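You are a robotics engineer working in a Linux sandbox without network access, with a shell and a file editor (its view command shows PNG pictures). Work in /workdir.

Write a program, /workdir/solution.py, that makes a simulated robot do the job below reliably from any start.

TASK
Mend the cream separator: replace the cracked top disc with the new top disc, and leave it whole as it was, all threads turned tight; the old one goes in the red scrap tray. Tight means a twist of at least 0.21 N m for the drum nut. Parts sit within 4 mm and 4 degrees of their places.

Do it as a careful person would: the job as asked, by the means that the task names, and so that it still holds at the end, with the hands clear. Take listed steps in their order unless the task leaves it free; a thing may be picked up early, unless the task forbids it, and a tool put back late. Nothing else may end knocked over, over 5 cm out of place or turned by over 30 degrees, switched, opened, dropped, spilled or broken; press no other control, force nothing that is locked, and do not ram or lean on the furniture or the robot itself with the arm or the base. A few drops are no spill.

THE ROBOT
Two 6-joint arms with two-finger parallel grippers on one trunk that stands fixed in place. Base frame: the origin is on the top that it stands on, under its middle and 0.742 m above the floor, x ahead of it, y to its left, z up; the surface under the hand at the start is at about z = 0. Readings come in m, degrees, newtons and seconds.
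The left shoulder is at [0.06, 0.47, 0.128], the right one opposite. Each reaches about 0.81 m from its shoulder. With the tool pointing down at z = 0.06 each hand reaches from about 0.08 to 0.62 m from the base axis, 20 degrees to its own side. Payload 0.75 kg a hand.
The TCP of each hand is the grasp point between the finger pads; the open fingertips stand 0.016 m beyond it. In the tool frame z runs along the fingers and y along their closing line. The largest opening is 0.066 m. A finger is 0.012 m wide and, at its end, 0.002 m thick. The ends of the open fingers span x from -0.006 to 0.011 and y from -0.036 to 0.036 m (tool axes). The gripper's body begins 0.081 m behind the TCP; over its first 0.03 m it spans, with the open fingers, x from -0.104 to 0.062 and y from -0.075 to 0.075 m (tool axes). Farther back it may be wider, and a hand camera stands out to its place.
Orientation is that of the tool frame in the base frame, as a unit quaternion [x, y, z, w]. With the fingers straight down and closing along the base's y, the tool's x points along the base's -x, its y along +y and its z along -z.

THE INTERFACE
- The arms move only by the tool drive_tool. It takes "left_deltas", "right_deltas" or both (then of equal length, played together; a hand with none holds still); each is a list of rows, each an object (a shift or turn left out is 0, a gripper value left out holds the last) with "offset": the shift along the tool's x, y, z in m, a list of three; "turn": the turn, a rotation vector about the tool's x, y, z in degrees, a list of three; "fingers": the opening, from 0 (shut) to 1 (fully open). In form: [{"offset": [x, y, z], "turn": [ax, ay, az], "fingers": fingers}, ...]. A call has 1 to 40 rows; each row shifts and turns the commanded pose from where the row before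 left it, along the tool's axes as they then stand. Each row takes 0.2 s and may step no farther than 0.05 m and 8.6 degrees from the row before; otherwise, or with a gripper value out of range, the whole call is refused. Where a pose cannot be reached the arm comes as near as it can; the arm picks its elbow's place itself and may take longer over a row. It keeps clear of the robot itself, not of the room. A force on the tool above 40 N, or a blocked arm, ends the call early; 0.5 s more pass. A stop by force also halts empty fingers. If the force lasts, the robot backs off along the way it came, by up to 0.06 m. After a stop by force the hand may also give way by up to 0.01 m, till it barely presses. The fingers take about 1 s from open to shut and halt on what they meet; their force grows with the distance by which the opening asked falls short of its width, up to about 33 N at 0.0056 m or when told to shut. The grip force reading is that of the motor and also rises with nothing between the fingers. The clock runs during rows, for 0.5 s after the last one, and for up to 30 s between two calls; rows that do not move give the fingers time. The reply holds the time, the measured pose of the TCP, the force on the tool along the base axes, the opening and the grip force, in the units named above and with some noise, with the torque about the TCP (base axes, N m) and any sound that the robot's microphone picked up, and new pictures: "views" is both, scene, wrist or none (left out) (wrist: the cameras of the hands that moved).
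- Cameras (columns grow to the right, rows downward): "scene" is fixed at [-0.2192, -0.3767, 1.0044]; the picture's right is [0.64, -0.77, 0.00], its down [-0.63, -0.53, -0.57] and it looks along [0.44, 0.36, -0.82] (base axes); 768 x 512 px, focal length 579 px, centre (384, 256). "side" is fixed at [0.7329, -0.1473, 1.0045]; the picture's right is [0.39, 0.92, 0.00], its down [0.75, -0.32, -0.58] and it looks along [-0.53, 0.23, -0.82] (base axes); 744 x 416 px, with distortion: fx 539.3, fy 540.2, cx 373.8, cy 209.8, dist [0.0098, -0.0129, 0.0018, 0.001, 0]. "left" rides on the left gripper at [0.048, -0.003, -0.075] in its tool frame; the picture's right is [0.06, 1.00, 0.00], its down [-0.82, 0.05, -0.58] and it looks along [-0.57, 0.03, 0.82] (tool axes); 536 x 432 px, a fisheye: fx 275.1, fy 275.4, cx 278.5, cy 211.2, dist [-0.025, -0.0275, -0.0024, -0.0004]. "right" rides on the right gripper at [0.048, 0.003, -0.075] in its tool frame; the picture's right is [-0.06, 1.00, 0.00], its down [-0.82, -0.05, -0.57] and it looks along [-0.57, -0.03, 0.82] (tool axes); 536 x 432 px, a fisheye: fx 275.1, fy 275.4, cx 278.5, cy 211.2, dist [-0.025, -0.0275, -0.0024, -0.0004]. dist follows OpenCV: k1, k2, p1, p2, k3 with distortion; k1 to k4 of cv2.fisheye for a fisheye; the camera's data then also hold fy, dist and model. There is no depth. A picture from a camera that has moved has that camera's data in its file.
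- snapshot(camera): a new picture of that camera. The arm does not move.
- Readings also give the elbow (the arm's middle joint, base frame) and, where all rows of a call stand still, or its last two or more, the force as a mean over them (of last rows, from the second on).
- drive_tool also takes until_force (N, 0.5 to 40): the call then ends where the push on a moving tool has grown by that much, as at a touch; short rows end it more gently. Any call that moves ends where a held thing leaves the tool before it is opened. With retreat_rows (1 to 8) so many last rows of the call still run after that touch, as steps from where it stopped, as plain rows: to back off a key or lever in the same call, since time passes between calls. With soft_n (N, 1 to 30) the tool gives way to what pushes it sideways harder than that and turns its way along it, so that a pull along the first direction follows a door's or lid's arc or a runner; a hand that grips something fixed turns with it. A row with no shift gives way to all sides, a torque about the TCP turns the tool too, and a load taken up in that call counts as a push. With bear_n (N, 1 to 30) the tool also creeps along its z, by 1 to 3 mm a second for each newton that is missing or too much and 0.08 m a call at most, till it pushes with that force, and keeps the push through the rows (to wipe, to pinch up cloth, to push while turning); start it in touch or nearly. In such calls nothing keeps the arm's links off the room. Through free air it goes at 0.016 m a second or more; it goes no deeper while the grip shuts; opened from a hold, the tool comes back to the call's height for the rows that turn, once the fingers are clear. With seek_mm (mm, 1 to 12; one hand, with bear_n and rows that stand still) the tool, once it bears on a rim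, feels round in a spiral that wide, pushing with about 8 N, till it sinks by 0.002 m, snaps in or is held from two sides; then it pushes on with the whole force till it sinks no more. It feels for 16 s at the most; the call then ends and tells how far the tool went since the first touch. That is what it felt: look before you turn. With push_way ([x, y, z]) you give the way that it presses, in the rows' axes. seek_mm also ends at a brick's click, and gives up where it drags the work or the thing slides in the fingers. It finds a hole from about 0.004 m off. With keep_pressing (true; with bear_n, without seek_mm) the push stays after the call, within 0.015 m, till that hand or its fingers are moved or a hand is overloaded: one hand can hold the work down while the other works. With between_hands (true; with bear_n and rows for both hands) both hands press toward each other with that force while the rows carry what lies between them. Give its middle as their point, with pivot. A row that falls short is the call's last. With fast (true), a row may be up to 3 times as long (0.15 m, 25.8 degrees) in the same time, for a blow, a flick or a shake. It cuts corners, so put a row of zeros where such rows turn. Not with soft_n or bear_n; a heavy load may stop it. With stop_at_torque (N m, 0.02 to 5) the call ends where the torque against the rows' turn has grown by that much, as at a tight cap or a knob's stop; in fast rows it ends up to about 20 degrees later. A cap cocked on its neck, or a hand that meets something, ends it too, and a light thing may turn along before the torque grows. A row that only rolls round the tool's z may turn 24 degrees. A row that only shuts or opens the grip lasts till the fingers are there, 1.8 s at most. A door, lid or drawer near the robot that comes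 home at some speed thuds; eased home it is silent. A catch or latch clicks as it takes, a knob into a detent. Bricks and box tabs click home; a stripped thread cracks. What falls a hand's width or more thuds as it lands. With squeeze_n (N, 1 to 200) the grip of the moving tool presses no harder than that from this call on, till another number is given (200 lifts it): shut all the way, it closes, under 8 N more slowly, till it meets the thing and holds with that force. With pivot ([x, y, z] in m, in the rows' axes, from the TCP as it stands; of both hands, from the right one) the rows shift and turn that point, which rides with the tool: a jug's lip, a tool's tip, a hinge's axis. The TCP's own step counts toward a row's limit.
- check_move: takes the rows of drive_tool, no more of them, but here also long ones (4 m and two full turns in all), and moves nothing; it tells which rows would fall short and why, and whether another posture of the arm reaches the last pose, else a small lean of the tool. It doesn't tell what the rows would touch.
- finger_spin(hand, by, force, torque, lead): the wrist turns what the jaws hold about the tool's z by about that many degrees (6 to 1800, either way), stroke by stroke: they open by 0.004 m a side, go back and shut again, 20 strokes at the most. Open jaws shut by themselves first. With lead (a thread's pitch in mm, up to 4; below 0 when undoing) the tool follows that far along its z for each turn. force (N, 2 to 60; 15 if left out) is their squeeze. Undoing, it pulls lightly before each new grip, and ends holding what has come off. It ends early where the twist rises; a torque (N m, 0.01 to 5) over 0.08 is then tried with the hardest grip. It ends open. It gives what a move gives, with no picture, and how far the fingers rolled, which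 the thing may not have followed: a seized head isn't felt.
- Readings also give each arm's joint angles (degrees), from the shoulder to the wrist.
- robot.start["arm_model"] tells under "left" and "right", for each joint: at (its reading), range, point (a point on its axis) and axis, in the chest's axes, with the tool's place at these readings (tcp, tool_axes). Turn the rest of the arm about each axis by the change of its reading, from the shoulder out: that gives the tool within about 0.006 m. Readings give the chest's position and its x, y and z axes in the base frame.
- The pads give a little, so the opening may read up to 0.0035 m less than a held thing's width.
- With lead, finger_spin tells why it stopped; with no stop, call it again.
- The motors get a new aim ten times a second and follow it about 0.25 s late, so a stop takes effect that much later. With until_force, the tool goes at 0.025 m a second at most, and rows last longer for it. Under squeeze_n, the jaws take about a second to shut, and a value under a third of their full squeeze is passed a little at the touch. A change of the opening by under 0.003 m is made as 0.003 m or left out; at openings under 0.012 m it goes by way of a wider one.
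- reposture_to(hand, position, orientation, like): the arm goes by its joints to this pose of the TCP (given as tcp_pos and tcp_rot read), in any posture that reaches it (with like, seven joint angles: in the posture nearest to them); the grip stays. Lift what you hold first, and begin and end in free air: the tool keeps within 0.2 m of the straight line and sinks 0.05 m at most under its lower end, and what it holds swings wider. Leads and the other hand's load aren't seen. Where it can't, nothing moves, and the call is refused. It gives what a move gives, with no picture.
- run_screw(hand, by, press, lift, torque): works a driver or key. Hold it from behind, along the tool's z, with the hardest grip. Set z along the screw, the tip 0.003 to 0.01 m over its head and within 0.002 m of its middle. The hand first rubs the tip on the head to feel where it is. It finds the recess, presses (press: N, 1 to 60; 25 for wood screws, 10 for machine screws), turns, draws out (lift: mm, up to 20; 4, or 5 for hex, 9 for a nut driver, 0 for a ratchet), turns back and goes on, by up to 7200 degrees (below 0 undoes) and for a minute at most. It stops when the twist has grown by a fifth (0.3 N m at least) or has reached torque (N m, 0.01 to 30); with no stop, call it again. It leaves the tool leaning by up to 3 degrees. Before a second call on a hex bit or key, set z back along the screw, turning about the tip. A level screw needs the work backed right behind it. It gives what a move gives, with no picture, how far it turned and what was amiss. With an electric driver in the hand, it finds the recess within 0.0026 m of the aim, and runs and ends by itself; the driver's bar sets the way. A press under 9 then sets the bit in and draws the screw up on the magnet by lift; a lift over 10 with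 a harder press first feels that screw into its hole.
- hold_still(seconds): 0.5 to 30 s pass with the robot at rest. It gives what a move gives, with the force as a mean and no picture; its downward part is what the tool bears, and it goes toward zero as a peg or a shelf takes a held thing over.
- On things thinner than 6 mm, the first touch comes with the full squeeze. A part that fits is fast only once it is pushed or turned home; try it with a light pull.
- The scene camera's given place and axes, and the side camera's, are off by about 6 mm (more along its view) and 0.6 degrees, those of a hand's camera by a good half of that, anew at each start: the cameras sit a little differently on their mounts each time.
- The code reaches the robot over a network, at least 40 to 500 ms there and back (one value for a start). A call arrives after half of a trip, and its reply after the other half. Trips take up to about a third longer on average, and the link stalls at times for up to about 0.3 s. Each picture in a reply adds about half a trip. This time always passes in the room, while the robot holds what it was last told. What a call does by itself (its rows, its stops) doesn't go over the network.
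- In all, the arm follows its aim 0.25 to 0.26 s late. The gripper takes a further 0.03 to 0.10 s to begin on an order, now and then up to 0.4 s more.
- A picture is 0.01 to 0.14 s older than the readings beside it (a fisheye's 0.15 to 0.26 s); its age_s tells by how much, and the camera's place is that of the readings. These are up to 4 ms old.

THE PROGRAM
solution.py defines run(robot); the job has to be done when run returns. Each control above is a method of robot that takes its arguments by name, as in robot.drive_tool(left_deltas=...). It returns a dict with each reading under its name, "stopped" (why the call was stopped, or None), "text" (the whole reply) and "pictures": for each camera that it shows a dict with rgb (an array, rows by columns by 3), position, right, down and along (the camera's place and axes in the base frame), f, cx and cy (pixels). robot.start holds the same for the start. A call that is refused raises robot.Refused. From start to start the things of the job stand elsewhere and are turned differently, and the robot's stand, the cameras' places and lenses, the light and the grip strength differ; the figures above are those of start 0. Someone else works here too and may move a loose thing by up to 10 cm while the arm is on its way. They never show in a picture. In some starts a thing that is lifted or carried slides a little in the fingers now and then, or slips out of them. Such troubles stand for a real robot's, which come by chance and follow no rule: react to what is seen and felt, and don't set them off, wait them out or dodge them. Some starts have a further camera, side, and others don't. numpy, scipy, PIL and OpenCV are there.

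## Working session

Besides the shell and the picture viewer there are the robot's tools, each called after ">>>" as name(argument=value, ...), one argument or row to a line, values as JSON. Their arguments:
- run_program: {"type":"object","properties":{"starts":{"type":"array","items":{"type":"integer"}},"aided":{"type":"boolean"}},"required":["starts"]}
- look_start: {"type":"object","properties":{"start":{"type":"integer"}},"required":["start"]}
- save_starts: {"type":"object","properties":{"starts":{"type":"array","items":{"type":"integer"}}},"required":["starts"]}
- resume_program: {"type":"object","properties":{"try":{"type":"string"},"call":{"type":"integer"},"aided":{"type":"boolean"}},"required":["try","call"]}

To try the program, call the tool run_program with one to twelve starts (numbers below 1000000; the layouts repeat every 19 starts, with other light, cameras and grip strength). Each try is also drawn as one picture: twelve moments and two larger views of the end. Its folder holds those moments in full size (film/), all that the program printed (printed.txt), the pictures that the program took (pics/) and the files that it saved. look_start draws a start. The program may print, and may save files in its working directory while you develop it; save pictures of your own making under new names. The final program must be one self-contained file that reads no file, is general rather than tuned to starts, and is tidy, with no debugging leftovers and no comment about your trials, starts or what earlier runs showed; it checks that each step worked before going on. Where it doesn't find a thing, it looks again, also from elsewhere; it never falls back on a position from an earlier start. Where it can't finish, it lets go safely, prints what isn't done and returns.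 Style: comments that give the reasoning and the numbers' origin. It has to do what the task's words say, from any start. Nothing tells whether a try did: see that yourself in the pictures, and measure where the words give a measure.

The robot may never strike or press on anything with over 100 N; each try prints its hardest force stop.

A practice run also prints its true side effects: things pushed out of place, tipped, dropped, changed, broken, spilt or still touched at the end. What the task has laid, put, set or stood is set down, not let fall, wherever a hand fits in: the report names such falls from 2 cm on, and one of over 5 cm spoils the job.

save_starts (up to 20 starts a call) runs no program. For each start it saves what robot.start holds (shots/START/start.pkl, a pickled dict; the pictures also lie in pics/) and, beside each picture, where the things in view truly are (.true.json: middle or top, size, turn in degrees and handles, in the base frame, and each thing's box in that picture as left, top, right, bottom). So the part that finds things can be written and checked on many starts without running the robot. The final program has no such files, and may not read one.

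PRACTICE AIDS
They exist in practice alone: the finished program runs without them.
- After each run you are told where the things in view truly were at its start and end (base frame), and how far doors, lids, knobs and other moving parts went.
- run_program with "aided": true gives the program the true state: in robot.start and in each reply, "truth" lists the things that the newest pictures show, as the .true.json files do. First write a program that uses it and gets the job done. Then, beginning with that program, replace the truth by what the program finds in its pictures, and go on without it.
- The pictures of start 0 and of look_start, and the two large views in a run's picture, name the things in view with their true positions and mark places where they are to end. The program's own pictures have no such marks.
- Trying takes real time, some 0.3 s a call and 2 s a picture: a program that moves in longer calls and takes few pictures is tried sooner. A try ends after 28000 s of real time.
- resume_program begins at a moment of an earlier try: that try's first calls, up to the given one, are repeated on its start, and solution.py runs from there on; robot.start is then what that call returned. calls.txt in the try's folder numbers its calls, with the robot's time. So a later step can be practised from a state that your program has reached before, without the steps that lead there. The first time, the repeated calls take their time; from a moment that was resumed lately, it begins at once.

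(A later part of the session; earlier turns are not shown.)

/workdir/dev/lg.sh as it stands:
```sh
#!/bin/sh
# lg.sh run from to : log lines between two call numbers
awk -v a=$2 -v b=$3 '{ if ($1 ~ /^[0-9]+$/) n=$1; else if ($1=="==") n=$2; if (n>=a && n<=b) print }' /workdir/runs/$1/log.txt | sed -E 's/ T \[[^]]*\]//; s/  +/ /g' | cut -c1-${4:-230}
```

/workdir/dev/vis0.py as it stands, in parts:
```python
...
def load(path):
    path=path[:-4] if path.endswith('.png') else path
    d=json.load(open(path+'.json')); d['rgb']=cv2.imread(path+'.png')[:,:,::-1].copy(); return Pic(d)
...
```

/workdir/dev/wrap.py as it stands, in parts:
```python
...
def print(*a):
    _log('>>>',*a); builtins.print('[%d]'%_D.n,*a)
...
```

>>> run_program(
  starts=[600001,600002,600003,600004],
  aided=true,
)

```text
start 600001: the program ran to its end; ended at 1412 s after 796 calls; force stops 0; side effects: none; picture: runs/030_start600001/film.png
truly, at the start (base frame, m): new top disc middle [0.127, -0.125, 0.024], turned 156.0 degrees; skim milk spout middle [0.296, 0.02, 0.102], turned 110.0 degrees; cream spout middle [0.296, -0.029, 0.139], turned -110.0 degrees; milk bowl middle [0.305, -0.005, 0.193], turned -90.0 degrees; scrap top [0.22, -0.3, 0.016], turned -90.0 degrees; red scrap tray middle [0.22, -0.3, 0.026], turned -90.0 degrees; separator base middle [0.305, -0.005, 0.084], turned -90.0 degrees; separator board middle [0.305, -0.005, 0.006], turned -90.0 degrees; separator leaflet middle [0.575, 0.215, 0.133], turned -90.0 degrees
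truly, at the end (base frame, m): new top disc middle [0.305, -0.004, 0.119], turned 96.0 degrees; skim milk spout middle [0.296, 0.019, 0.102], turned 110.0 degrees; cream spout middle [0.295, -0.03, 0.139], turned -110.0 degrees; milk bowl middle [0.303, -0.007, 0.193], turned -89.0 degrees; cracked top disc middle [0.22, -0.299, 0.033], turned -107.0 degrees; scrap top [0.224, -0.33, 0.016], turned -84.0 degrees; red scrap tray middle [0.224, -0.33, 0.026], turned -84.0 degrees; separator leaflet middle [0.575, 0.215, 0.133], turned -90.0 degrees
NO SIDE
[284] DROP new disc on its side from 8 mm
[287] Looking again, since the new disc has slipped out of the fingers.
[292] LOCATE new disc 2 38 [ 190. -133.   37.] tilt 114 true ([0.198, -0.136, 0.03], 116, 0)
[322] LOCATE new disc 2 42 [ 200. -116.   28.] tilt 0 true ([0.207, -0.116, 0.029], 0, 0)
[375] DROP hood on its side from 21 mm
[378] Looking again, since the hood has slipped out of the fingers.
[383] LOCATE hood 2 21 [ 359. -283.   68.] tilt 78 true ([0.187, -0.167, 0.037], 118, 0)
[388] Looking again, since the hood doesn't show where it was.
[391] LOCATE hood 1 17 [ 197. -193.   -1.] tilt 117 true ([0.187, -0.167, 0.037], 118, 0)
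[391] no tumble for nut
[418] Looking again, since no hand could get at the hood.
[448] LOCATE hood 2 41 [ 179. -133.   33.] tilt 0 true ([0.187, -0.134, 0.033], 0, 0)
[528] Looking again, since the nut doesn't show where it was.
[796] The separator is mended.
calls 796 clock 1411.7 real 2399 cpu 348

start 600002: the program ran to its end; ended at 1614 s after 763 calls; force stops 0; side effects: none; picture: runs/030_start600002/film.png
truly, at the start (base frame, m): new top disc middle [0.236, -0.162, 0.029], turned 148.0 degrees; skim milk spout middle [0.296, 0.019, 0.102], turned 110.0 degrees; cream spout middle [0.296, -0.029, 0.139], turned -110.0 degrees; milk bowl middle [0.305, -0.005, 0.193], turned -90.0 degrees; scrap top [0.22, -0.3, 0.016], turned -90.0 degrees; red scrap tray middle [0.22, -0.3, 0.026], turned -90.0 degrees; separator base middle [0.305, -0.005, 0.084], turned -90.0 degrees
truly, at the end (base frame, m): skim milk spout middle [0.296, 0.02, 0.102], turned 109.0 degrees; cream spout middle [0.296, -0.03, 0.139], turned -110.0 degrees; milk bowl middle [0.305, -0.006, 0.193], turned -88.0 degrees; cracked top disc middle [0.221, -0.3, 0.033], turned -105.0 degrees; scrap top [0.22, -0.3, 0.016], turned -90.0 degrees; red scrap tray middle [0.22, -0.3, 0.026], turned -90.0 degrees; separator leaflet middle [0.583, 0.183, 0.133], turned -91.0 degrees
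[311] DROP new disc on its side from 21 mm
[314] Looking again, since the new disc has slipped out of the fingers.
[320] LOCATE new disc 3 23 [ 221. -151.   30.] tilt 118 true ([0.22, -0.148, 0.03], 116, 0)
[357] LOCATE new disc 3 38 [ 221. -160.   29.] tilt 0 true ([0.219, -0.159, 0.029], 0, 0)
[415] DROP hood on its side from 11 mm
[418] Looking again, since the hood has slipped out of the fingers.
[424] LOCATE hood 3 0 [390. 342. 188.] tilt 92 true ([0.388, 0.345, 0.037], 118, 0)
[429] LOCATE hood 2 11 [379. 338.  35.] tilt 84 true ([0.388, 0.345, 0.037], 118, 0)
[434] Looking again, since the hood doesn't show where it was.
[441] LOCATE hood 2 0 [    0.     0. -8979.] tilt 0 true ([0.388, 0.345, 0.037], 118, 0)
[445] LOCATE hood 3 0 [    0.     0. -8979.] tilt 0 true ([0.388, 0.345, 0.037], 118, 0)
[450] LOCATE hood 3 0 [    0.     0. -8979.] tilt 0 true ([0.388, 0.345, 0.037], 118, 0)
[455] LOCATE hood 3 23 [396. 339.  18.] tilt 114 true ([0.388, 0.345, 0.037], 118, 0)
[486] LOCATE hood 3 49 [184. 126.  33.] tilt 0 true ([0.181, 0.127, 0.033], 0, 0)
[525] no tumble for nut
[763] The separator is mended.
calls 763 clock 1614.1 real 2844 cpu 559

start 600003: the program ran to its end; ended at 1807 s after 843 calls; force stops 0; side effects: none; picture: runs/030_start600003/film.png
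truly, at the start (base frame, m): new top disc middle [0.176, -0.202, 0.024], turned -79.0 degrees; skim milk spout middle [0.346, -0.031, 0.102], turned 110.0 degrees; cream spout middle [0.346, -0.079, 0.139], turned -110.0 degrees; milk bowl middle [0.355, -0.055, 0.193], turned -90.0 degrees; scrap top [0.27, -0.35, 0.016], turned -90.0 degrees; red scrap tray middle [0.27, -0.35, 0.026], turned -90.0 degrees; separator base middle [0.355, -0.055, 0.084], turned -90.0 degrees
truly, at the end (base frame, m): new top disc middle [0.356, -0.057, 0.119], turned 6.0 degrees; drum hood middle [0.357, -0.057, 0.123], turned -169.0 degrees; skim milk spout middle [0.347, -0.031, 0.102], turned 109.0 degrees; cream spout middle [0.348, -0.081, 0.139], turned -110.0 degrees; milk bowl middle [0.356, -0.056, 0.193], turned -90.0 degrees; drum nut middle [0.356, -0.057, 0.15], turned -137.0 degrees; cracked top disc middle [0.266, -0.35, 0.033], turned -121.0 degrees; scrap top [0.27, -0.351, 0.016], turned -90.0 degrees; red scrap tray middle [0.27, -0.351, 0.026], turned -90.0 degrees
NO SIDE
[108] Looking again, since the blue spout has slipped out of the fingers.
[114] LOCATE blue spout 2 66 [397. 251.  32.] tilt 0 true ([0.381, 0.272, 0.032], 0, 0)
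[296] DROP new disc on its side from 24 mm
[299] Looking again, since the new disc has slipped out of the fingers.
[304] LOCATE new disc 2 27 [231. 134.  26.] tilt 120 true ([0.228, 0.133, 0.03], 117, 0)
[335] LOCATE new disc 2 20 [419.  91.  28.] tilt 0 true ([0.416, 0.09, 0.029], 0, 0)
[372] The new disc is held up 34 mm above its place.
[383] The new disc is held up 32 mm above its place.
[397] The new disc is held up 34 mm above its place.
[401] The new disc is held up 33 mm above its place.
[419] The new disc is held up 32 mm above its place.
[441] The new disc is held up 20 mm above its place.
[445] The new disc is held up 21 mm above its place.
[449] The new disc is held up 32 mm above its place.
[454] The new disc is held up 20 mm above its place.
[457] Looking again, since the new disc doesn't go down.
[511] DROP hood on its side from 7 mm
[514] Looking again, since the hood has slipped out of the fingers.
[519] LOCATE hood 2 0 [229. 181. 190.] tilt 93 true ([0.227, 0.176, 0.037], 117, 0)
[522] LOCATE hood 1 20 [242. 168.   7.] tilt 118 true ([0.227, 0.176, 0.037], 117, 0)
[550] LOCATE hood 2 54 [238.  86.  33.] tilt 0 true ([0.237, 0.085, 0.033], 0, 0)
[588] no tumble for nut
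[725] Looking again, since the blue spout has slipped out of the fingers.
[731] LOCATE blue spout 2 66 [399. 244.  32.] tilt 0 true ([0.382, 0.261, 0.032], 0, 0)
[843] The separator is mended.
calls 843 clock 1807.2 real 3091 cpu 516

start 600004: the program ran to its end; ended at 1218 s after 704 calls; force stops 0; side effects: none; picture: runs/030_start600004/film.png
truly, at the start (base frame, m): new top disc middle [0.216, -0.004, 0.029], turned 62.0 degrees; skim milk spout middle [0.346, 0.069, 0.102], turned 110.0 degrees; cream spout middle [0.346, 0.021, 0.139], turned -110.0 degrees; milk bowl middle [0.355, 0.045, 0.193], turned -90.0 degrees; scrap top [0.3, -0.183, 0.016], turned -107.0 degrees; red scrap tray middle [0.3, -0.183, 0.026], turned -107.0 degrees; separator leaflet middle [0.625, 0.265, 0.133], turned -90.0 degrees
truly, at the end (base frame, m): skim milk spout middle [0.345, 0.07, 0.102], turned 110.0 degrees; cream spout middle [0.346, 0.021, 0.139], turned -110.0 degrees; milk bowl middle [0.355, 0.046, 0.193], turned -89.0 degrees; cracked top disc middle [0.301, -0.182, 0.033], turned -123.0 degrees; scrap top [0.3, -0.183, 0.016], turned -107.0 degrees; red scrap tray middle [0.3, -0.183, 0.026], turned -107.0 degrees; separator leaflet middle [0.625, 0.265, 0.133], turned -90.0 degrees
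[301] DROP new disc on its side from 12 mm
[304] Looking again, since the new disc has slipped out of the fingers.
[310] LOCATE new disc 3 32 [ 431. -128.   30.] tilt 119 true ([0.432, -0.128, 0.03], 116, 0)
[343] LOCATE new disc 3 27 [418. -67.  29.] tilt 0 true ([0.419, -0.066, 0.029], 0, 0)
[386] no tumble for hood
[439] no tumble for nut
[704] The separator is mended.
calls 704 clock 1218.1 real 2116 cpu 239
```

```bash
cd /workdir; cp -r src src_030; python - <<'E'
import pickle
def rd(run):
    with open(run+'/log.pkl','rb') as f:
        while True:
            try: yield pickle.load(f)
            except EOFError: return
last=None
for n,(k,a,rep) in enumerate(rd('/workdir/runs/030_start600001')):
    for t in rep.get('truth',[]):
        if t['name']=='red scrap tray' and t['centre']!=last: last=t['centre']; print(n,last,t['yaw'])
E
sh dev/lg.sh 030_start600001 388 448 150 | grep -v "missing\|PIPE\|see \|held rel\|miss \|align\|travel\|go_home\|sight" | head -70
```

```text
0 [0.22, -0.3, 0.026] -90.0
255 [0.225, -0.33, 0.026] -84.0
630 [0.224, -0.33, 0.026] -84.0
>>> Looking again, since the hood doesn't show where it was.
 == 388 take_stock
 389 714s r 8 d [ 87.8 -142.2 -111.1] [ -1.5 4.6 -19.3] -> [ 286.5 -429.6 290.7] F [0.0, -0.6, -1.6] op 56.1 0.0 j 0.8 
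 == 390 search hood
 FIND 0 10/0.50/n75/z0.4 1/0.29/n68/z1.2 3/0.34/n72/z0.6 2/0.33/n69/z1.4 7/0.44/n69/z0.5 hood [ 0. 0. -9000.] tilt 0.0 yaw 0.0 [err [ -187. 167. -9016
 FIND 16.559402308814644 15/0.72/n72/z2.4 5/0.41/n68/z1.3 17/0.78/n59/z1.7 12/0.57/n70/z0.5 12/0.65/n56/z1.6 -inf/0.00/n5/z2.3 11/0.55/n77/z1.3 15/0.6
>>> LOCATE hood 1 17 [ 197. -193. -1.] tilt 117 true ([0.187, -0.167, 0.037], 118, 0)
 STOCK ['hood'] new disc [1.4 2.2 0.3] [ -0. 0. -59.6]
 == 391 advance hood nut blue spout yellow spout bowl
 == 391 transfer hood board
 == 391 fetch hood board
 == 391 make_room hood
 == 391 transfer nut board
>>> no tumble for nut
 == 391 fetch nut board
 == 391 pick right nut 
 == 391 reach right nut 
 392 740s r 2 d [0 0 0] [0 0 0] 0.6969696969696969 -> [ 286.3 -430.4 294.7] F [0.9, 0.1, 0.2] op 46.1 0.0 j 0.6 
 393 743s r 11 d [-135.7 220.8 108.3] [ -0.6 1.3 -35.1] -> [ 298.9 -168. 191. ] F [-2.3, -2.8, -0.7] op 46.1 0.0 j 7.6 
 395 745s r 5 d [ -4. -1. 100.3] [-0.5 -0.3 0.3] -> [ 304.9 -161. 96.3] F [0.1, 0.2, 0.7] op 46.1 0.0 j 7.0 
 397 750s r 23 d [ 5.9 -2. 43.1] [0.1 0.5 0.4] {'until_force': 10} -> [ 302.3 -165.4 51.1] F [-0.1, -0.7, 1.0] op 46.1 0.1 j 7.2 
 399 753s r 7 d [ 0.2 -0.2 11.6] [ 0.1 0.2 -0.1] {'until_force': 10} -> [ 302.7 -165.3 41.1] F [0.5, 1.0, 1.8] op 46.1 0.0 j 7.2 
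 400 754s r 6 d [0.3 0.1 9.4] [-0. 0.1 -0. ] {'until_force': 10} -> [ 303.1 -164.7 30.5] F [0.0, 1.0, 0.6] op 46.1 0.0 j 7.2 
 lower left -1.2
 == 401 shut right nut
 402 756s r 2 d [0 0 0] [0 0 0] 0.0 -> [ 302.6 -165.5 28.7] F [0.8, 1.2, 4.8] op 28.3 33.6 j 7.3 
 == 402 take_up right nut
 == 402 lift right nut board
 403 758s r 5 d [ -0.2 0.5 -30. ] [-0. 0. -0.1] -> [ 298.6 -169.9 47.2] F [0.3, 0.4, -2.6] op 26.9 33.2 j 7.3 
 == 404 put right nut board 
 == 404 bring right nut board 
 405 761s r 9 d [ 3.4 1.8 -150. ] [-0.1 0. -0.3] -> [ 297.9 -169.9 196.2] F [-0.8, 0.4, -1.4] op 26.9 32.8 j 7.0 
 406 762s r 2 d [-2. 0.8 3.4] [ 0.1 -1.4 -0.2] -> [ 300.6 -166.3 197.7] F [2.4, 2.2, 0.6] op 26.9 32.4 j 7.1 
 409 766s r 6 d [ 3.4 -2.1 137.7] [-0.1 0.1 0.3] -> [ 301.4 -165.8 69.3] F [0.1, 0.4, 0.7] op 26.9 33.0 j 6.7 
 410 769s r 13 d [ 3.6 -0.5 22.2] [0.4 1.4 0. ] {'until_force': 10} -> [ 298.7 -169.3 46.6] F [-0.6, -0.2, 0.5] op 26.9 33.2 j 7.1 
 412 772s r 6 d [-1. 0.4 9.4] [-0.4 0.3 -0. ] {'until_force': 10} -> [ 298.8 -167.4 38.1] F [1.2, 0.8, 1.0] op 26.9 33.2 j 6.9 
 413 774s r 6 d [ 0.2 -0.9 8.6] [-0. 0.3 0.1] {'until_force': 10} -> [ 298.7 -168.6 28.8] F [0.3, 0.0, 0.2] op 26.9 33.0 j 6.8 
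 lower left -0.7
 == 413 let_go right nut board 
 414 775s r 2 d [0 0 0] [0 0 0] 0.6969696969696969 -> [ 298.6 -168.7 28.4] F [-0.5, -0.9, 1.0] op 45.9 0.0 j 6.8 
 415 778s r 10 d [ 1.6 2.1 -166.7] [-0.1 0. -0.3] -> [ 297.7 -169.8 183. ] F [0.3, 0.2, -2.5] op 45.9 0.1 j 6.8 
 416 779s r 2 d [ -0.5 0.6 -12. ] [-0.2 -1.6 -0.1] -> [ 298.6 -169.5 194.7] F [-0.3, 0.9, -1.5] op 45.9 0.0 j 6.8 
 417 780s r 2 d [-0.2 0.9 3.7] [ 0. -0. -0.1] -> [ 299.8 -168.3 195.2] F [1.4, 2.9, 0.2] op 45.9 0.1 j 6.8 
>>> Looking again, since no hand could get at the hood.
 == 418 take_stock
 419 783s r 11 d [ 151.1 -210.7 -104.6] [ 0.6 -1. 34.9] -> [ 282.8 -433.5 291.9] F [0.0, -0.4, -2.1] op 45.9 0.1 j -1.2 
 STOCK ['hood'] new disc [1.5 2.2 0.3] [ -0. 0. -59.6]
 == 420 advance hood nut blue spout yellow spout bowl
 == 420 transfer hood board
 == 420 fetch hood board
 == 420 pick right hood 
 == 420 reach right hood 
 421 786s r 2 d [0 0 0] [0 0 0] 0.8484848484848485 -> [ 282.1 -434. 293.1] F [-0.5, 0.1, -2.0] op 55.9 0.1 j -1.4 
 422 788s r 11 d [-16.3 267.4 117. ] [ -2.6 -9.2 -35.8] -> [ 179. -180.2 190.9] F [-1.1, -1.8, -1.1] op 55.9 0.1 j 26.9 
 424 790s r 4 d [14.8 -2.1 77.9] [-7.8 -1.9 -0.5] -> [ 181.7 -173. 117.4] F [0.1, 0.3, 1.1] op 55.9 0.0 j 17.8 
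 426 796s r 22 d [15.9 -7.9 37.2] [-0.9 0.8 0.3] {'until_force': 10} -> [ 178.4 -179.2 76.2] F [-0.3, 0.6, 0.9] op 55.9 0.0 j 15.1 
 428 800s r 16 d [ 6. -1.7 27.9] [-0.3 -0.3 -0. ] {'until_force': 10} -> [ 178. -176.9 46.7] F [0.2, 0.5, 1.4] op 55.9 0.1 j 14.3 
 429 802s r 5 d [1.7 0.5 6.9] [-0.1 -0.2 -0.3] {'until_force': 10} -> [ 177.2 -176.3 39.7] F [0.7, 0.6, 2.2] op 55.9 0.1 j 14.1 
 lower left 0.1
 == 430 shut right hood
 431 803s r 2 d [0 0 0] [0 0 0] 0.0 -> [ 176.5 -175.5 39.3] F [0.0, -0.2, 6.7] op 36.4 33.0 j 14.0 
 == 431 take_up right hood
 == 431 lift right hood board
 432 805s r 5 d [ -6.9 4.8 -28.8] [-0.1 0. -0. ] -> [ 173.9 -181.4 59.3] F [0.1, -0.4, -3.1] op 36.4 33.2 j 15.3 
 == 433 put right hood board 
 == 433 bring right hood board 
 434 808s r 10 d [ -34.1 23.9 -156.8] [-0.2 0.1 -0.3] -> [ 173.2 -181.1 220.9] F [0.1, 0.5, -2.7] op 36.4 32.3 j 17.9 
 435 813s r 24 d [ -9.4 -47.3 6. ] [ 31.5 32.2 -132. ] -> [ 222.8 -154. 248.5] F [0.3, -2.0, -2.4] op 36.4 32.8 j -74.3 
 438 817s r 7 d [-124.7 -0.5 89.3] [-0.8 0.4 -0.9] -> [ 224.4 -148.9 100. ] F [0.2, 1.1, -0.1] op 36.4 32.6 j -51.0 
 439 820s r 11 d [-16.2 3.5 8.5] [-0.2 -0.8 -0.7] {'until_force': 10} -> [ 223.2 -151.7 82.3] F [-0.1, -0.4, 0.0] op 36.4 32.7 j -49.1 
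```

```bash
cd /workdir; ls; wc -l src/*.py; cat build.sh; diff -rq src src_030
```

```text
build.sh
cases
dev
final.py
pics
runs
shots
solution.py
src
src_015
src_016
src_019
src_023
src_025
src_026
src_028
src_029
src_030
start0
v
  206 src/a_geometry.py
  325 src/b_sight.py
   76 src/c_parts.py
  230 src/d_arm.py
  328 src/e_scene.py
  140 src/f_plan.py
  485 src/g_job.py
 1790 total
#!/bin/sh
# build.sh [final | DROP NOSIDE]
cd /workdir; cat src/*.py > final.py
if [ "$1" = final ]; then cp final.py solution.py; else cat final.py dev/wrap.py > solution.py; printf "_DROP=${1:-0}\n_NOSIDE=${2:-0}\n" >> solution.py; fi
python -c "import ast;ast.parse(open('solution.py').read())"; wc -l final.py
```

```bash
cd /workdir; cat src/a_geometry.py src/b_sight.py
```

```text
"""Mends the cream separator.

Bowl, spouts, nut and hood are set aside on the board, the cracked disc goes into the tray, the
new one onto the spindle, and all goes back in reverse order, with the nut turned tight by feel.

The parts have a mm or two of play, while the readings and the cameras are off by several mm and
degrees. So every part has a model, whose edges are fitted to the pictures. One Kalman filter
holds the errors of parts, arms and cameras, and each close approach is steered by the hand's
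camera, which sees the fingers, the held part and its seat together.

Lengths are in m and angles in radians, unless a comment says mm or degrees.
"""
from collections import Counter, namedtuple
from contextlib import suppress
from functools import partial
from types import SimpleNamespace

import cv2
import numpy as np
from scipy.linalg import block_diag
from scipy.spatial.transform import Rotation

MM = 0.001
DEG = np.pi / 180
UP = np.array([0.0, 0.0, 1.0])


class Mishap(Exception):
    """A step didn't work out, but may do so at another attempt."""


# ------------------------------------------------------------------ rigid motions

def pose(at=(0, 0, 0), turn=(0, 0, 0)):
    """A 4 x 4 pose from a place and a rotation (a vector or a matrix)."""
    T = np.eye(4)
    T[:3, :3] = turn if np.ndim(turn) == 2 else Rotation.from_rotvec(np.array(turn, float)).as_matrix()
    T[:3, 3] = at
    return T


def inverse(T):
    return pose(-T[:3, :3].T @ T[:3, 3], T[:3, :3].T)


def carry(T, points):
    """Points given in the frame T, in the axes of T's parent."""
    return np.asarray(points) @ T[:3, :3].T + T[:3, 3]


def turn_of(T):
    return Rotation.from_matrix(T[:3, :3]).as_rotvec()


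def angle_between(A, B):
    return np.linalg.norm(turn_of(inverse(A) @ B))


def unit(v):
    return v / (np.linalg.norm(v, axis=-1, keepdims=True) + 1e-12)


def screw(twist):
    """The motion that a small twist (shift, then turn about the origin) leads to."""
    shift, turn = twist[:3], twist[3:]
    swirl = np.cross(turn, shift)
    return pose(shift + swirl / 2 + np.cross(turn, swirl) / 6, turn)


def adjoint(T):
    """Rewrites a twist given in the frame T in the axes of T's parent."""
    A = np.zeros((6, 6))
    A[:3, :3] = A[3:, 3:] = T[:3, :3]
    A[:3, 3:] = np.cross(T[:3, 3], T[:3, :3].T).T
    return A


def raised(T, height, way=UP):
    return pose(height * way) @ T


def lifted(T, height):
    """Poses moved straight up or down to these heights."""
    T = np.array(T)
    T[..., 2, 3] = height
    return T


def turns(step):
    """Poses that go all round the upright in steps of so many degrees."""
    return np.array([pose(turn=angle * DEG * UP) for angle in range(0, 360, step)])


def camera_pose(picture):
    axes = np.array([picture["right"], picture["down"], picture["along"]], float).T
    return pose(picture["position"], Rotation.from_matrix(axes).as_matrix())


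def apart(A, B):
    """How far two poses lie from each other, seen from above."""
    return np.linalg.norm(A[..., :2, 3] - B[..., :2, 3], axis=-1)


def heading_of(T):
    return np.arctan2(T[1, 0] - T[0, 1], T[0, 0] + T[1, 1])


def tilt_of(T):
    return np.arccos(np.clip(T[2, 2], -1, 1))


def levelled(T, height):
    """The pose stood upright at that height, with the same heading."""
    return pose((*T[:2, 3], height), heading_of(T) * UP)


def spread(side, up, tilt, spin, about=(0, 0, 0)):
    """The covariance of a pose, from standard deviations in mm and in degrees about a point."""
    A = adjoint(pose(about))
    return A @ np.diag(np.square([side * MM, side * MM, up * MM, tilt * DEG, tilt * DEG, spin * DEG])) @ A.T


def crowding(gap, wanted):
    """A cost that sets in where a gap is less than wanted, and is infinite where there is none."""
    return np.where(gap > 0, 4 * np.square(np.maximum(1 - gap / wanted, 0)), np.inf)


# ------------------------------------------------------------------ shapes

class Lathe:
    """A solid of revolution. Its outline lists (radius, height) in mm with the solid on the
    left, and how well the circle at that corner and the flank after it show in a picture."""

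    def __init__(self, outline, place=np.eye(4)):
        outline = np.array(outline, float)
        self.corners = np.vstack([outline[:, :2], outline[:1, :2]]) * MM
        self.circles, self.flanks = outline[:, 2], outline[:, 3]
        self.place = place

    def contour(self, eye, gap):
        """Points, tangents and weights of the edges as seen from the eye, about gap apart,
        and for each a way off the surface, from where its visibility is tested."""
        eye = carry(inverse(self.place), eye)
        runs = np.diff(self.corners, axis=0)
        normals = unit(runs[:, ::-1] * [1, -1])
        rows = []       # bearing, radius, height; tangent (out, round, up); way off (out, up); weight
        for i, (r, z) in enumerate(self.corners[:-1]):
            if self.circles[i]:
                angles = np.linspace(0, 2 * np.pi, int(np.clip(6.3 * r / gap, 10, 160)), endpoint=False)
                out = unit(normals[i - 1] + normals[i])
                rows += [(a, r, z, 0, 1, 0, *out, self.circles[i]) for a in angles]
            # A flank's silhouette lies where its normal is square to the line of sight.
            count = int(np.linalg.norm(runs[i]) / gap)
            if self.flanks[i] and normals[i, 0] > 0.05:
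                side = (r - normals[i, 1] / normals[i, 0] * (eye[2] - z)) / np.hypot(*eye[:2])
                if abs(side) < 0.97:
                    along = unit(runs[i])
                    rows += [(np.arctan2(eye[1], eye[0]) + sign * np.arccos(side), *(self.corners[i] + t * runs[i]),
                              along[0], 0, along[1], *normals[i], self.flanks[i])
                             for t in (np.arange(count) + 0.5) / max(count, 1) for sign in (1, -1)]
        rows = np.array(rows).reshape(-1, 9)
        radial = np.c_[np.cos(rows[:, 0]), np.sin(rows[:, 0]), 0 * rows[:, 0]]
        points = radial * rows[:, 1:2] + UP * rows[:, 2:3]
        tangents = radial * rows[:, 3:4] + np.cross(UP, radial) * rows[:, 4:5] + UP * rows[:, 5:6]
        outward = radial * rows[:, 6:7] + UP * rows[:, 7:8]
        R = self.place[:3, :3]
        return carry(self.place, points), tangents @ R.T, rows[:, 8], outward @ R.T

    def hides(self, points, eye):
        """Whether the way from each point to the eye passes through one of the outline's cones."""
        back = inverse(self.place)
        P = carry(back, points)
        E = carry(back, eye) - P
        r, z = self.corners[:-1].T
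        dr, dz = np.diff(self.corners, axis=0).T
        dz = np.where(np.abs(dz) < 2e-5, 2e-5, dz)
        start, rise = r + dr / dz * (P[:, 2:] - z), dr / dz * E[:, 2:]
        a = np.sum(E[:, :2] ** 2, 1)[:, None] - rise ** 2
        b = np.sum(P[:, :2] * E[:, :2], 1)[:, None] - start * rise
        c = np.sum(P[:, :2] ** 2, 1)[:, None] - start ** 2
        square = b * b - a * c
        hidden = np.zeros(len(P), bool)
        for sign in (1, -1):
            t = (sign * np.sqrt(np.maximum(square, 0)) - b) / a
            share = (P[:, 2:] + t * E[:, 2:] - z) / dz
            hidden |= np.any((square > 0) & (t > 0) & (t < 1) & (share >= 0) & (share <= 1), 1)
        return hidden


class Wire:
    """A line of edges through corners given in mm. It hides nothing."""

    def __init__(self, corners, weight=1.0, closed=True):
        self.corners = np.array(list(corners) + list(corners[:1]) * closed) * MM
        self.weight = weight

    def contour(self, eye, gap):
        runs = np.diff(self.corners, axis=0)
        ends = np.r_[0, np.cumsum(np.linalg.norm(runs, axis=1))]
        marks = np.arange(gap / 2, ends[-1], gap)
        i = np.searchsorted(ends, marks) - 1
        points = self.corners[i] + unit(runs[i]) * (marks - ends[i])[:, None]
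        return points, unit(runs[i]), np.full(len(i), self.weight), unit(eye - points)

    def hides(self, points, eye):
        return np.zeros(len(points), bool)


# ------------------------------------------------------------------ where things are believed to be

class Frame:
    """A pose relative to a parent (or to the room), with its error as a part of the belief."""

    def __init__(self, belief, local, covariance, parent=None):
        self.belief, self.local, self.parent = belief, local, parent
        self.index = belief.add(self, covariance)

    def pose(self):
        return self.local if self.parent is None else self.parent.pose() @ self.local

    def jacobian(self):
        """The twist of this frame in the room per unit of each of the belief's errors."""
        J = np.zeros((6, len(self.belief.covariance))) if self.parent is None else self.parent.jacobian()
        J[:, self.index] += adjoint(self.pose())
        return J

    def rides_on(self, frame):
        return self is frame or self.parent is not None and self.parent.rides_on(frame)

    def correct(self, error):
        self.local = self.local @ screw(error)

    def loosen(self, covariance):
        """Admits that the frame may have moved by that much, in its own axes."""
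        self.belief.covariance[self.index, self.index] += covariance

    def reset(self, local, covariance, parent=None):
        """Forgets all that was known of the pose."""
        self.local, self.parent = local, parent
        self.belief.covariance[self.index] = self.belief.covariance[:, self.index] = 0
        self.loosen(covariance)

    def hand_to(self, parent, turn=np.eye(4)):
        """From now on the frame rides with this parent, turned in itself if asked. Its place and doubt stay."""
        T, before = self.pose() @ turn, self.jacobian()
        self.parent, self.local = parent, T if parent is None else inverse(parent.pose()) @ T
        change = np.eye(len(self.belief.covariance))
        change[self.index] += adjoint(inverse(T)) @ (before - self.jacobian())
        self.belief.covariance = change @ self.belief.covariance @ change.T


class Part(Frame):
    """A thing on the table. Its frame lies in the middle of its foot, z up along its axis. Its
    body and its pipe, if any, can be fitted by themselves. Until it is found it is kept far
    below the floor, where it hides nothing."""

    def __init__(self, belief, name, body, pipes=()):
        super().__init__(belief, np.eye(4), np.zeros((6, 6)))
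        self.name, self.shapes = name, [*body, *pipes]
        self.fell_at = None     # its pose before its last fall
        self.body, self.pipe = (SimpleNamespace(pose=self.pose, jacobian=self.jacobian, shapes=shapes)
                                for shapes in (body, pipes))
        belief.parts.append(self)
        self.forget()

    def forget(self):
        self.reset(pose(-9 * UP), np.zeros((6, 6)))

    def found(self):
        return self.pose()[2, 3] > -1


class Belief:
    """One Kalman filter over the errors of arms, cameras and parts. Every picture ties some of
    them together, so the arms are calibrated while the parts are measured."""

    def __init__(self):
        self.frames, self.parts, self.covariance = [], [], np.zeros((0, 0))

    def add(self, frame, covariance):
        index = slice(len(self.covariance), len(self.covariance) + len(covariance))
        self.frames.append(frame)
        self.covariance = np.pad(self.covariance, (0, len(covariance)))
        self.covariance[index, index] = covariance
        return index

    def correct(self, errors):
        for frame in self.frames:
            frame.correct(errors[frame.index])

    def save(self):
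        return self.covariance.copy(), [(frame.local.copy(), frame.parent) for frame in self.frames]

    def restore(self, saved):
        self.covariance = saved[0].copy()
        for frame, (local, parent) in zip(self.frames, saved[1]):
            frame.local, frame.parent = local.copy(), parent


# ------------------------------------------------------------------ pictures

class View:
    """One picture with its lens and the frame of its camera."""

    BINS = 8        # edges are sorted by their direction into so many bins

    def __init__(self, picture, camera):
        self.camera, self.rgb = camera, picture["rgb"]
        self.focal = np.array([picture["f"], picture.get("fy", picture["f"])])
        self.centre = np.array([picture["cx"], picture["cy"]]) - 0.5      # pixel centres are whole numbers here
        self.fisheye = picture.get("model") == "fisheye"
        self.lens = np.array(picture.get("dist", np.zeros(5)), float)
        self.image = cv2.GaussianBlur(self.rgb.astype(np.float32), (0, 0), 0.7)
        self.open = np.zeros(self.rgb.shape[:2], np.uint8)       # 1 where the room can be seen
        self.open[3:-3, 3:-3] = 1
        self.glare = cv2.erode(np.uint8(self.rgb.min(2) > 240), np.ones((5, 5)))     # 1 where all is burnt out white
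        self.nearness = {}

    def project(self, points):
        """The pixels of points given in the camera's axes."""
        x, y, z = np.moveaxis(points, -1, 0)
        k = self.lens
        if self.fisheye:
            r = np.hypot(x, y) + 1e-12
            angle = np.minimum(np.arctan2(r, z), 1.35)           # the lens's polynomial folds back beyond
            s = angle * angle
            scale = angle * (1 + s * (k[0] + s * (k[1] + s * (k[2] + s * k[3])))) / r
            u, v = x * scale, y * scale
        else:
            x, y = (np.clip(c / np.maximum(z, MM), -1.5, 1.5) for c in (x, y))
            s = x * x + y * y
            scale = 1 + s * (k[0] + s * (k[1] + s * k[4]))
            u = x * scale + 2 * k[2] * x * y + k[3] * (s + 2 * x * x)
            v = y * scale + 2 * k[3] * x * y + k[2] * (s + 2 * y * y)
        return np.stack([u, v], -1) * self.focal + self.centre

    def pixels(self, points):
        return self.project(carry(inverse(self.camera.pose()), points))

    def read(self, layer, pixels, *first):
        """The values of a map at these pixels; beyond the picture, those of its border."""
        height, width = layer.shape[-2:]
        column = np.clip(pixels[..., 0] + 0.5, 0, width - 1).astype(int)
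        row = np.clip(pixels[..., 1] + 0.5, 0, height - 1).astype(int)
        return layer[(*first, row, column)]

    def colours(self, image, pixels):
        return self.read(image.transpose(2, 0, 1), pixels, slice(None))

    def clear(self, points, parts):
        """Whether none of these parts stands between each point and the camera."""
        eye, seen = self.camera.pose()[:3, 3], np.ones(len(points), bool)
        for part in parts:
            back = inverse(part.pose())
            for shape in part.shapes:
                seen[seen] = ~shape.hides(carry(back, points[seen]), carry(back, eye))
        return seen

    def tinted(self, pixels, mix, plain):
        """How much these pixels have a spout's colour, from 0 to 1; NaN where the room can't be seen."""
        value = np.array(mix) @ np.log(self.colours(self.image, pixels) + 20)
        return np.where(self.read(self.open, pixels), np.clip((value - plain) / 0.3, 0, 1), np.nan)

    def edge_map(self, blur):
        """For each direction, how much nearer to such an edge a pixel is than those around it.
        Taking off the surroundings keeps busy patches, like the leaflet, from attracting a fit."""
        if not self.nearness:
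            even = 100 * np.log(self.image + 60)                 # lifts the edges in the shade
            dx, dy = cv2.Sobel(even, -1, 1, 0), cv2.Sobel(even, -1, 0, 1)
            edges = cv2.Canny((4 * dx).astype(np.int16), (4 * dy).astype(np.int16), 40, 75, L2gradient=True) > 0
            way = np.arctan2(np.sum(2 * dx * dy, 2), np.sum(dx * dx - dy * dy, 2)) / (2 * np.pi) * self.BINS
            apart = [np.abs((way - b + self.BINS / 2) % self.BINS - self.BINS / 2) for b in range(self.BINS)]
            self.nearness[0] = [cv2.distanceTransform(np.uint8(~(edges & (a < 0.9) & (self.open > 0))), cv2.DIST_L2, 3)
                                for a in apart]
        if blur not in self.nearness:
            near = [np.exp(-0.5 * np.square(d / blur)) for d in self.nearness[0]]
            self.nearness[blur] = np.array([(n - 0.7 * cv2.blur(n, (41, 41))) * self.open for n in near])
        return self.nearness[blur]

    def snap(self, pixels, normals, sigma):
        """For each pixel: how far along its normal the likeliest edge lies, and how well that matches, from 0 to 1."""
        steps = np.arange(-np.ceil(2.5 * sigma) - 1, np.ceil(2.5 * sigma) + 1.1, 0.5)
        line = pixels[:, None] + steps[:, None] * normals[:, None]
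        colours = 0
        for aside in (-1.5, 0, 1.5):                             # a mean along the edge quiets the grain
            grid = np.float32(line + aside * (normals[:, None, ::-1] * [1, -1]))
            colours = colours + cv2.remap(self.image, grid[..., 0], grid[..., 1], cv2.INTER_CUBIC) / 3
        slope = np.linalg.norm(colours[:, 2:] - colours[:, :-2], axis=2)
        before, here, after = slope[:, :-2], slope[:, 1:-1], slope[:, 2:]
        peak = (here >= before) & (here > after)
        offsets = steps[2:-2] + peak * 0.25 * (before - after) / np.minimum(before - 2 * here + after, -1e-6)
        faint = 0.03 * (colours[:, 2:-2].mean(2) + 60)           # the slope that grain and wood alone give
        sure = peak * here ** 2 / (here ** 2 + faint ** 2) * (0.6 + 0.4 * here / (here.max(1)[:, None] + 1e-6))
        match = sure * np.exp(-0.5 * np.square(offsets / sigma))
        return offsets[np.arange(len(pixels)), match.argmax(1)], match.max(1)


class Outline:
    """The edges of some parts as one view ought to show them."""

    def __init__(self, view, parts, spacing=4.0):
        camera = view.camera.pose()
        eye, pieces = camera[:3, 3], []
        for number, part in enumerate(parts):
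            T = part.pose()
            gap = spacing * np.linalg.norm(T[:3, 3] + 0.03 * T[:3, 2] - eye) / view.focal[0]
            for shape in part.shapes:
                points, tangents, weights, outward = shape.contour(carry(inverse(T), eye), gap)
                pieces.append((carry(T, points), tangents @ T[:3, :3].T, weights, outward @ T[:3, :3].T,
                               np.full(len(points), number)))
        points, tangents, weights, outward, owners = map(np.concatenate, zip(*pieces))
        # The test starts a little toward the eye, or a foot that is believed a hair too low would sink from sight.
        seen = view.clear(points + 0.4 * MM * outward + 1.5 * MM * unit(eye - points), view.camera.belief.parts)
        self.points, self.owners = points[seen], owners[seen]
        local = carry(inverse(camera), self.points)
        self.pixels = view.project(local)
        self.weights = weights[seen] * (1 - 0.8 * view.read(view.glare, self.pixels))
        # How a pixel moves with its point, and from that the edge's normal in the picture.
        self.slopes = np.stack([view.project(local + 1e-5 * axis) - self.pixels for axis in camera[:3, :3]], 2) / 1e-5
        self.normals = unit(np.einsum("nij,nj->ni", self.slopes, tangents[seen]))[:, ::-1] * [1, -1]
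        self.bins = np.round(np.arctan2(*self.normals.T[::-1]) / np.pi * View.BINS).astype(int) % View.BINS
        self.open = view.read(view.open, self.pixels) > 0


class Fit:
    """Fits the edges of some parts to one view. All poses that the belief allows are written as
    a vector z of independent unit errors; z is searched by sampling and then polished."""

    def __init__(self, view, parts):
        self.view, self.parts, self.belief = view, parts, view.camera.belief
        relative = np.vstack([part.jacobian() - view.camera.jacobian() for part in parts])
        values, vectors = np.linalg.eigh(relative @ self.belief.covariance @ relative.T)
        free = values > 1e-11
        self.errors = self.belief.covariance @ relative.T @ (vectors[:, free] / np.sqrt(values[free]))
        self.twists = (relative @ self.errors).reshape(len(parts), 6, -1)
        self.start = [frame.local.copy() for frame in self.belief.frames]
        self.z = np.zeros(self.errors.shape[1])
        self.eye = np.eye(len(self.z))

    def set(self, z):
        for frame, local in zip(self.belief.frames, self.start):
            frame.local = local.copy()
        self.belief.correct(self.errors @ z)
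        self.z = z

    def motion(self, outline):
        """How the outline's points move with z."""
        twists = self.twists[outline.owners]
        return twists[:, :3] + np.cross(twists[:, 3:], outline.points[:, :, None], axis=1)

    def guesses(self, dice):
        """The six likeliest values of z that lie apart, by a search that narrows from 8 to 2 px.
        At each blur it varies only those ways that move the outline enough to show."""
        outline = Outline(self.view, self.parts)
        near = np.flatnonzero(np.linalg.norm(outline.pixels - self.view.centre, axis=1) < 400)
        if len(near) < 12:
            return [self.z]
        some = near[::len(near) // 160 + 1]
        motion = self.motion(outline)[some]
        flow = outline.slopes[some] @ motion
        _, sizes, ways = np.linalg.svd(np.concatenate(flow) / np.sqrt(len(some)), full_matrices=False)     # sizes in px
        if np.linalg.norm(sizes) < 1.5:
            return [self.z]
        camera = self.view.camera.pose()
        points = carry(inverse(camera), outline.points[some] - motion @ self.z)
        motion = np.concatenate(camera[:3, :3].T @ motion @ ways.T)
        weights = 40 * outline.weights[some] / outline.weights[some].sum()
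        blurs = (8, 8, 4, 4, 2, 2) if np.linalg.norm(sizes) > 6 else (4, 2, 2)
        tries = np.vstack([ways @ self.z, 1.4 * dice.normal(size=(3000, len(sizes))) * (sizes > 0.2 * blurs[0])])
        for blur in blurs:
            pixels = self.view.project(np.float32(points + (tries @ motion.T).reshape(len(tries), -1, 3)))
            scores = self.view.read(self.view.edge_map(blur), pixels, outline.bins[some]) @ weights
            left, best = tries[np.argsort(0.2 * np.sum(tries ** 2, 1) - scores)], []
            while len(left) and len(best) < 30:
                best.append(left[0])
                left = left[np.linalg.norm((left - left[0]) * sizes, axis=1) > 0.8 * blur]
            jitter = (sizes > 0.2 * blur) / np.sqrt(3 + np.square(sizes / (0.4 * blur)))
            tries = np.vstack([best, np.repeat(best, 30, 0) + dice.normal(size=(30 * len(best), len(sizes))) * jitter])
        return best[:6] @ ways

    def polish(self, z, sigmas):
        """Gauss-Newton steps from z, with edges taken to be good to 0.7 px. Returns how well the result
        fits: each point scores what it matches beyond the 0.25 of chance, less the cost of straying."""
        self.set(z)
        outline = Outline(self.view, self.parts)
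        shown = outline.open
        pixels, normals, owners = outline.pixels[shown], outline.normals[shown], outline.owners[shown]
        flow = (outline.slopes @ self.motion(outline))[shown]
        rows = np.einsum("ni,nij->nj", normals, flow)
        totals = np.bincount(owners, outline.weights[shown], len(self.parts))
        # The errors of neighbouring points go together, so a part counts as 80 points at the most.
        weights = outline.weights[shown] / (1 + totals / 80)[owners]
        self.information, self.shown, self.support, self.weakest = 0 * self.eye, totals, 0 * totals, 0
        self.framed = totals.sum() / (outline.weights.sum() + 1e-9)         # the share that is in the picture
        if len(rows) < 8:
            return -np.inf
        for sigma in sigmas:
            offsets, match = self.view.snap(pixels + flow @ (z - self.z), normals, sigma)
            self.information = rows.T @ (rows * (weights * match)[:, None]) / 0.7 ** 2
            z = z + np.linalg.solve(self.eye + self.information, rows.T @ (weights * match * offsets) / 0.7 ** 2 - z)
        self.set(z)
        self.support = np.bincount(owners, outline.weights[shown] * match, len(self.parts)) / (totals + 1e-9)
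        ways = (normals @ turns(30)[:6, :2, 0].T) ** 4 * weights[:, None]
        self.weakest = np.min(match @ ways / (ways.sum(0) + 1e-9))          # the support in the poorest direction
        return np.sum(weights * (match - 0.25)) - 0.5 * z @ z

    def search(self):
        """The guesses move the outline as a whole, which is only right near by. So after a
        long way or a poor fit, they are made again from where the last round ended."""
        dice, best = np.random.default_rng(0), []
        for _ in range(3):
            origin = self.z
            results = best + [(self.polish(z, (2.5, 1.8, 1.2, 1.0)), self.z) for z in self.guesses(dice)]
            self.score = self.polish(max(results, key=lambda result: result[0])[1], (1.5, 1.0, 1.0, 1.0))
            best = [(self.score, self.z)]
            if np.linalg.norm(self.z - origin) < (2.5 if self.match() > 0.72 else 1):
                break
        return self

    def match(self):
        """The share of the edges in view that the picture bears out."""
        return self.support @ self.shown / (self.shown.sum() + 1e-9)

    def accept(self):
        """Keeps the fit. Its doubt shrinks only as far as it convinces, so that a later picture can
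        undo a false one. Stray edges can match by up to 0.6, a part's own by 0.7 to 0.9."""
        known = np.clip((self.match() - 0.58) / 0.1, 0, 1) * (self.eye - np.linalg.inv(self.eye + self.information))
        self.belief.covariance = self.belief.covariance - self.errors @ known @ self.errors.T

    def reject(self):
        self.set(0 * self.z)
```

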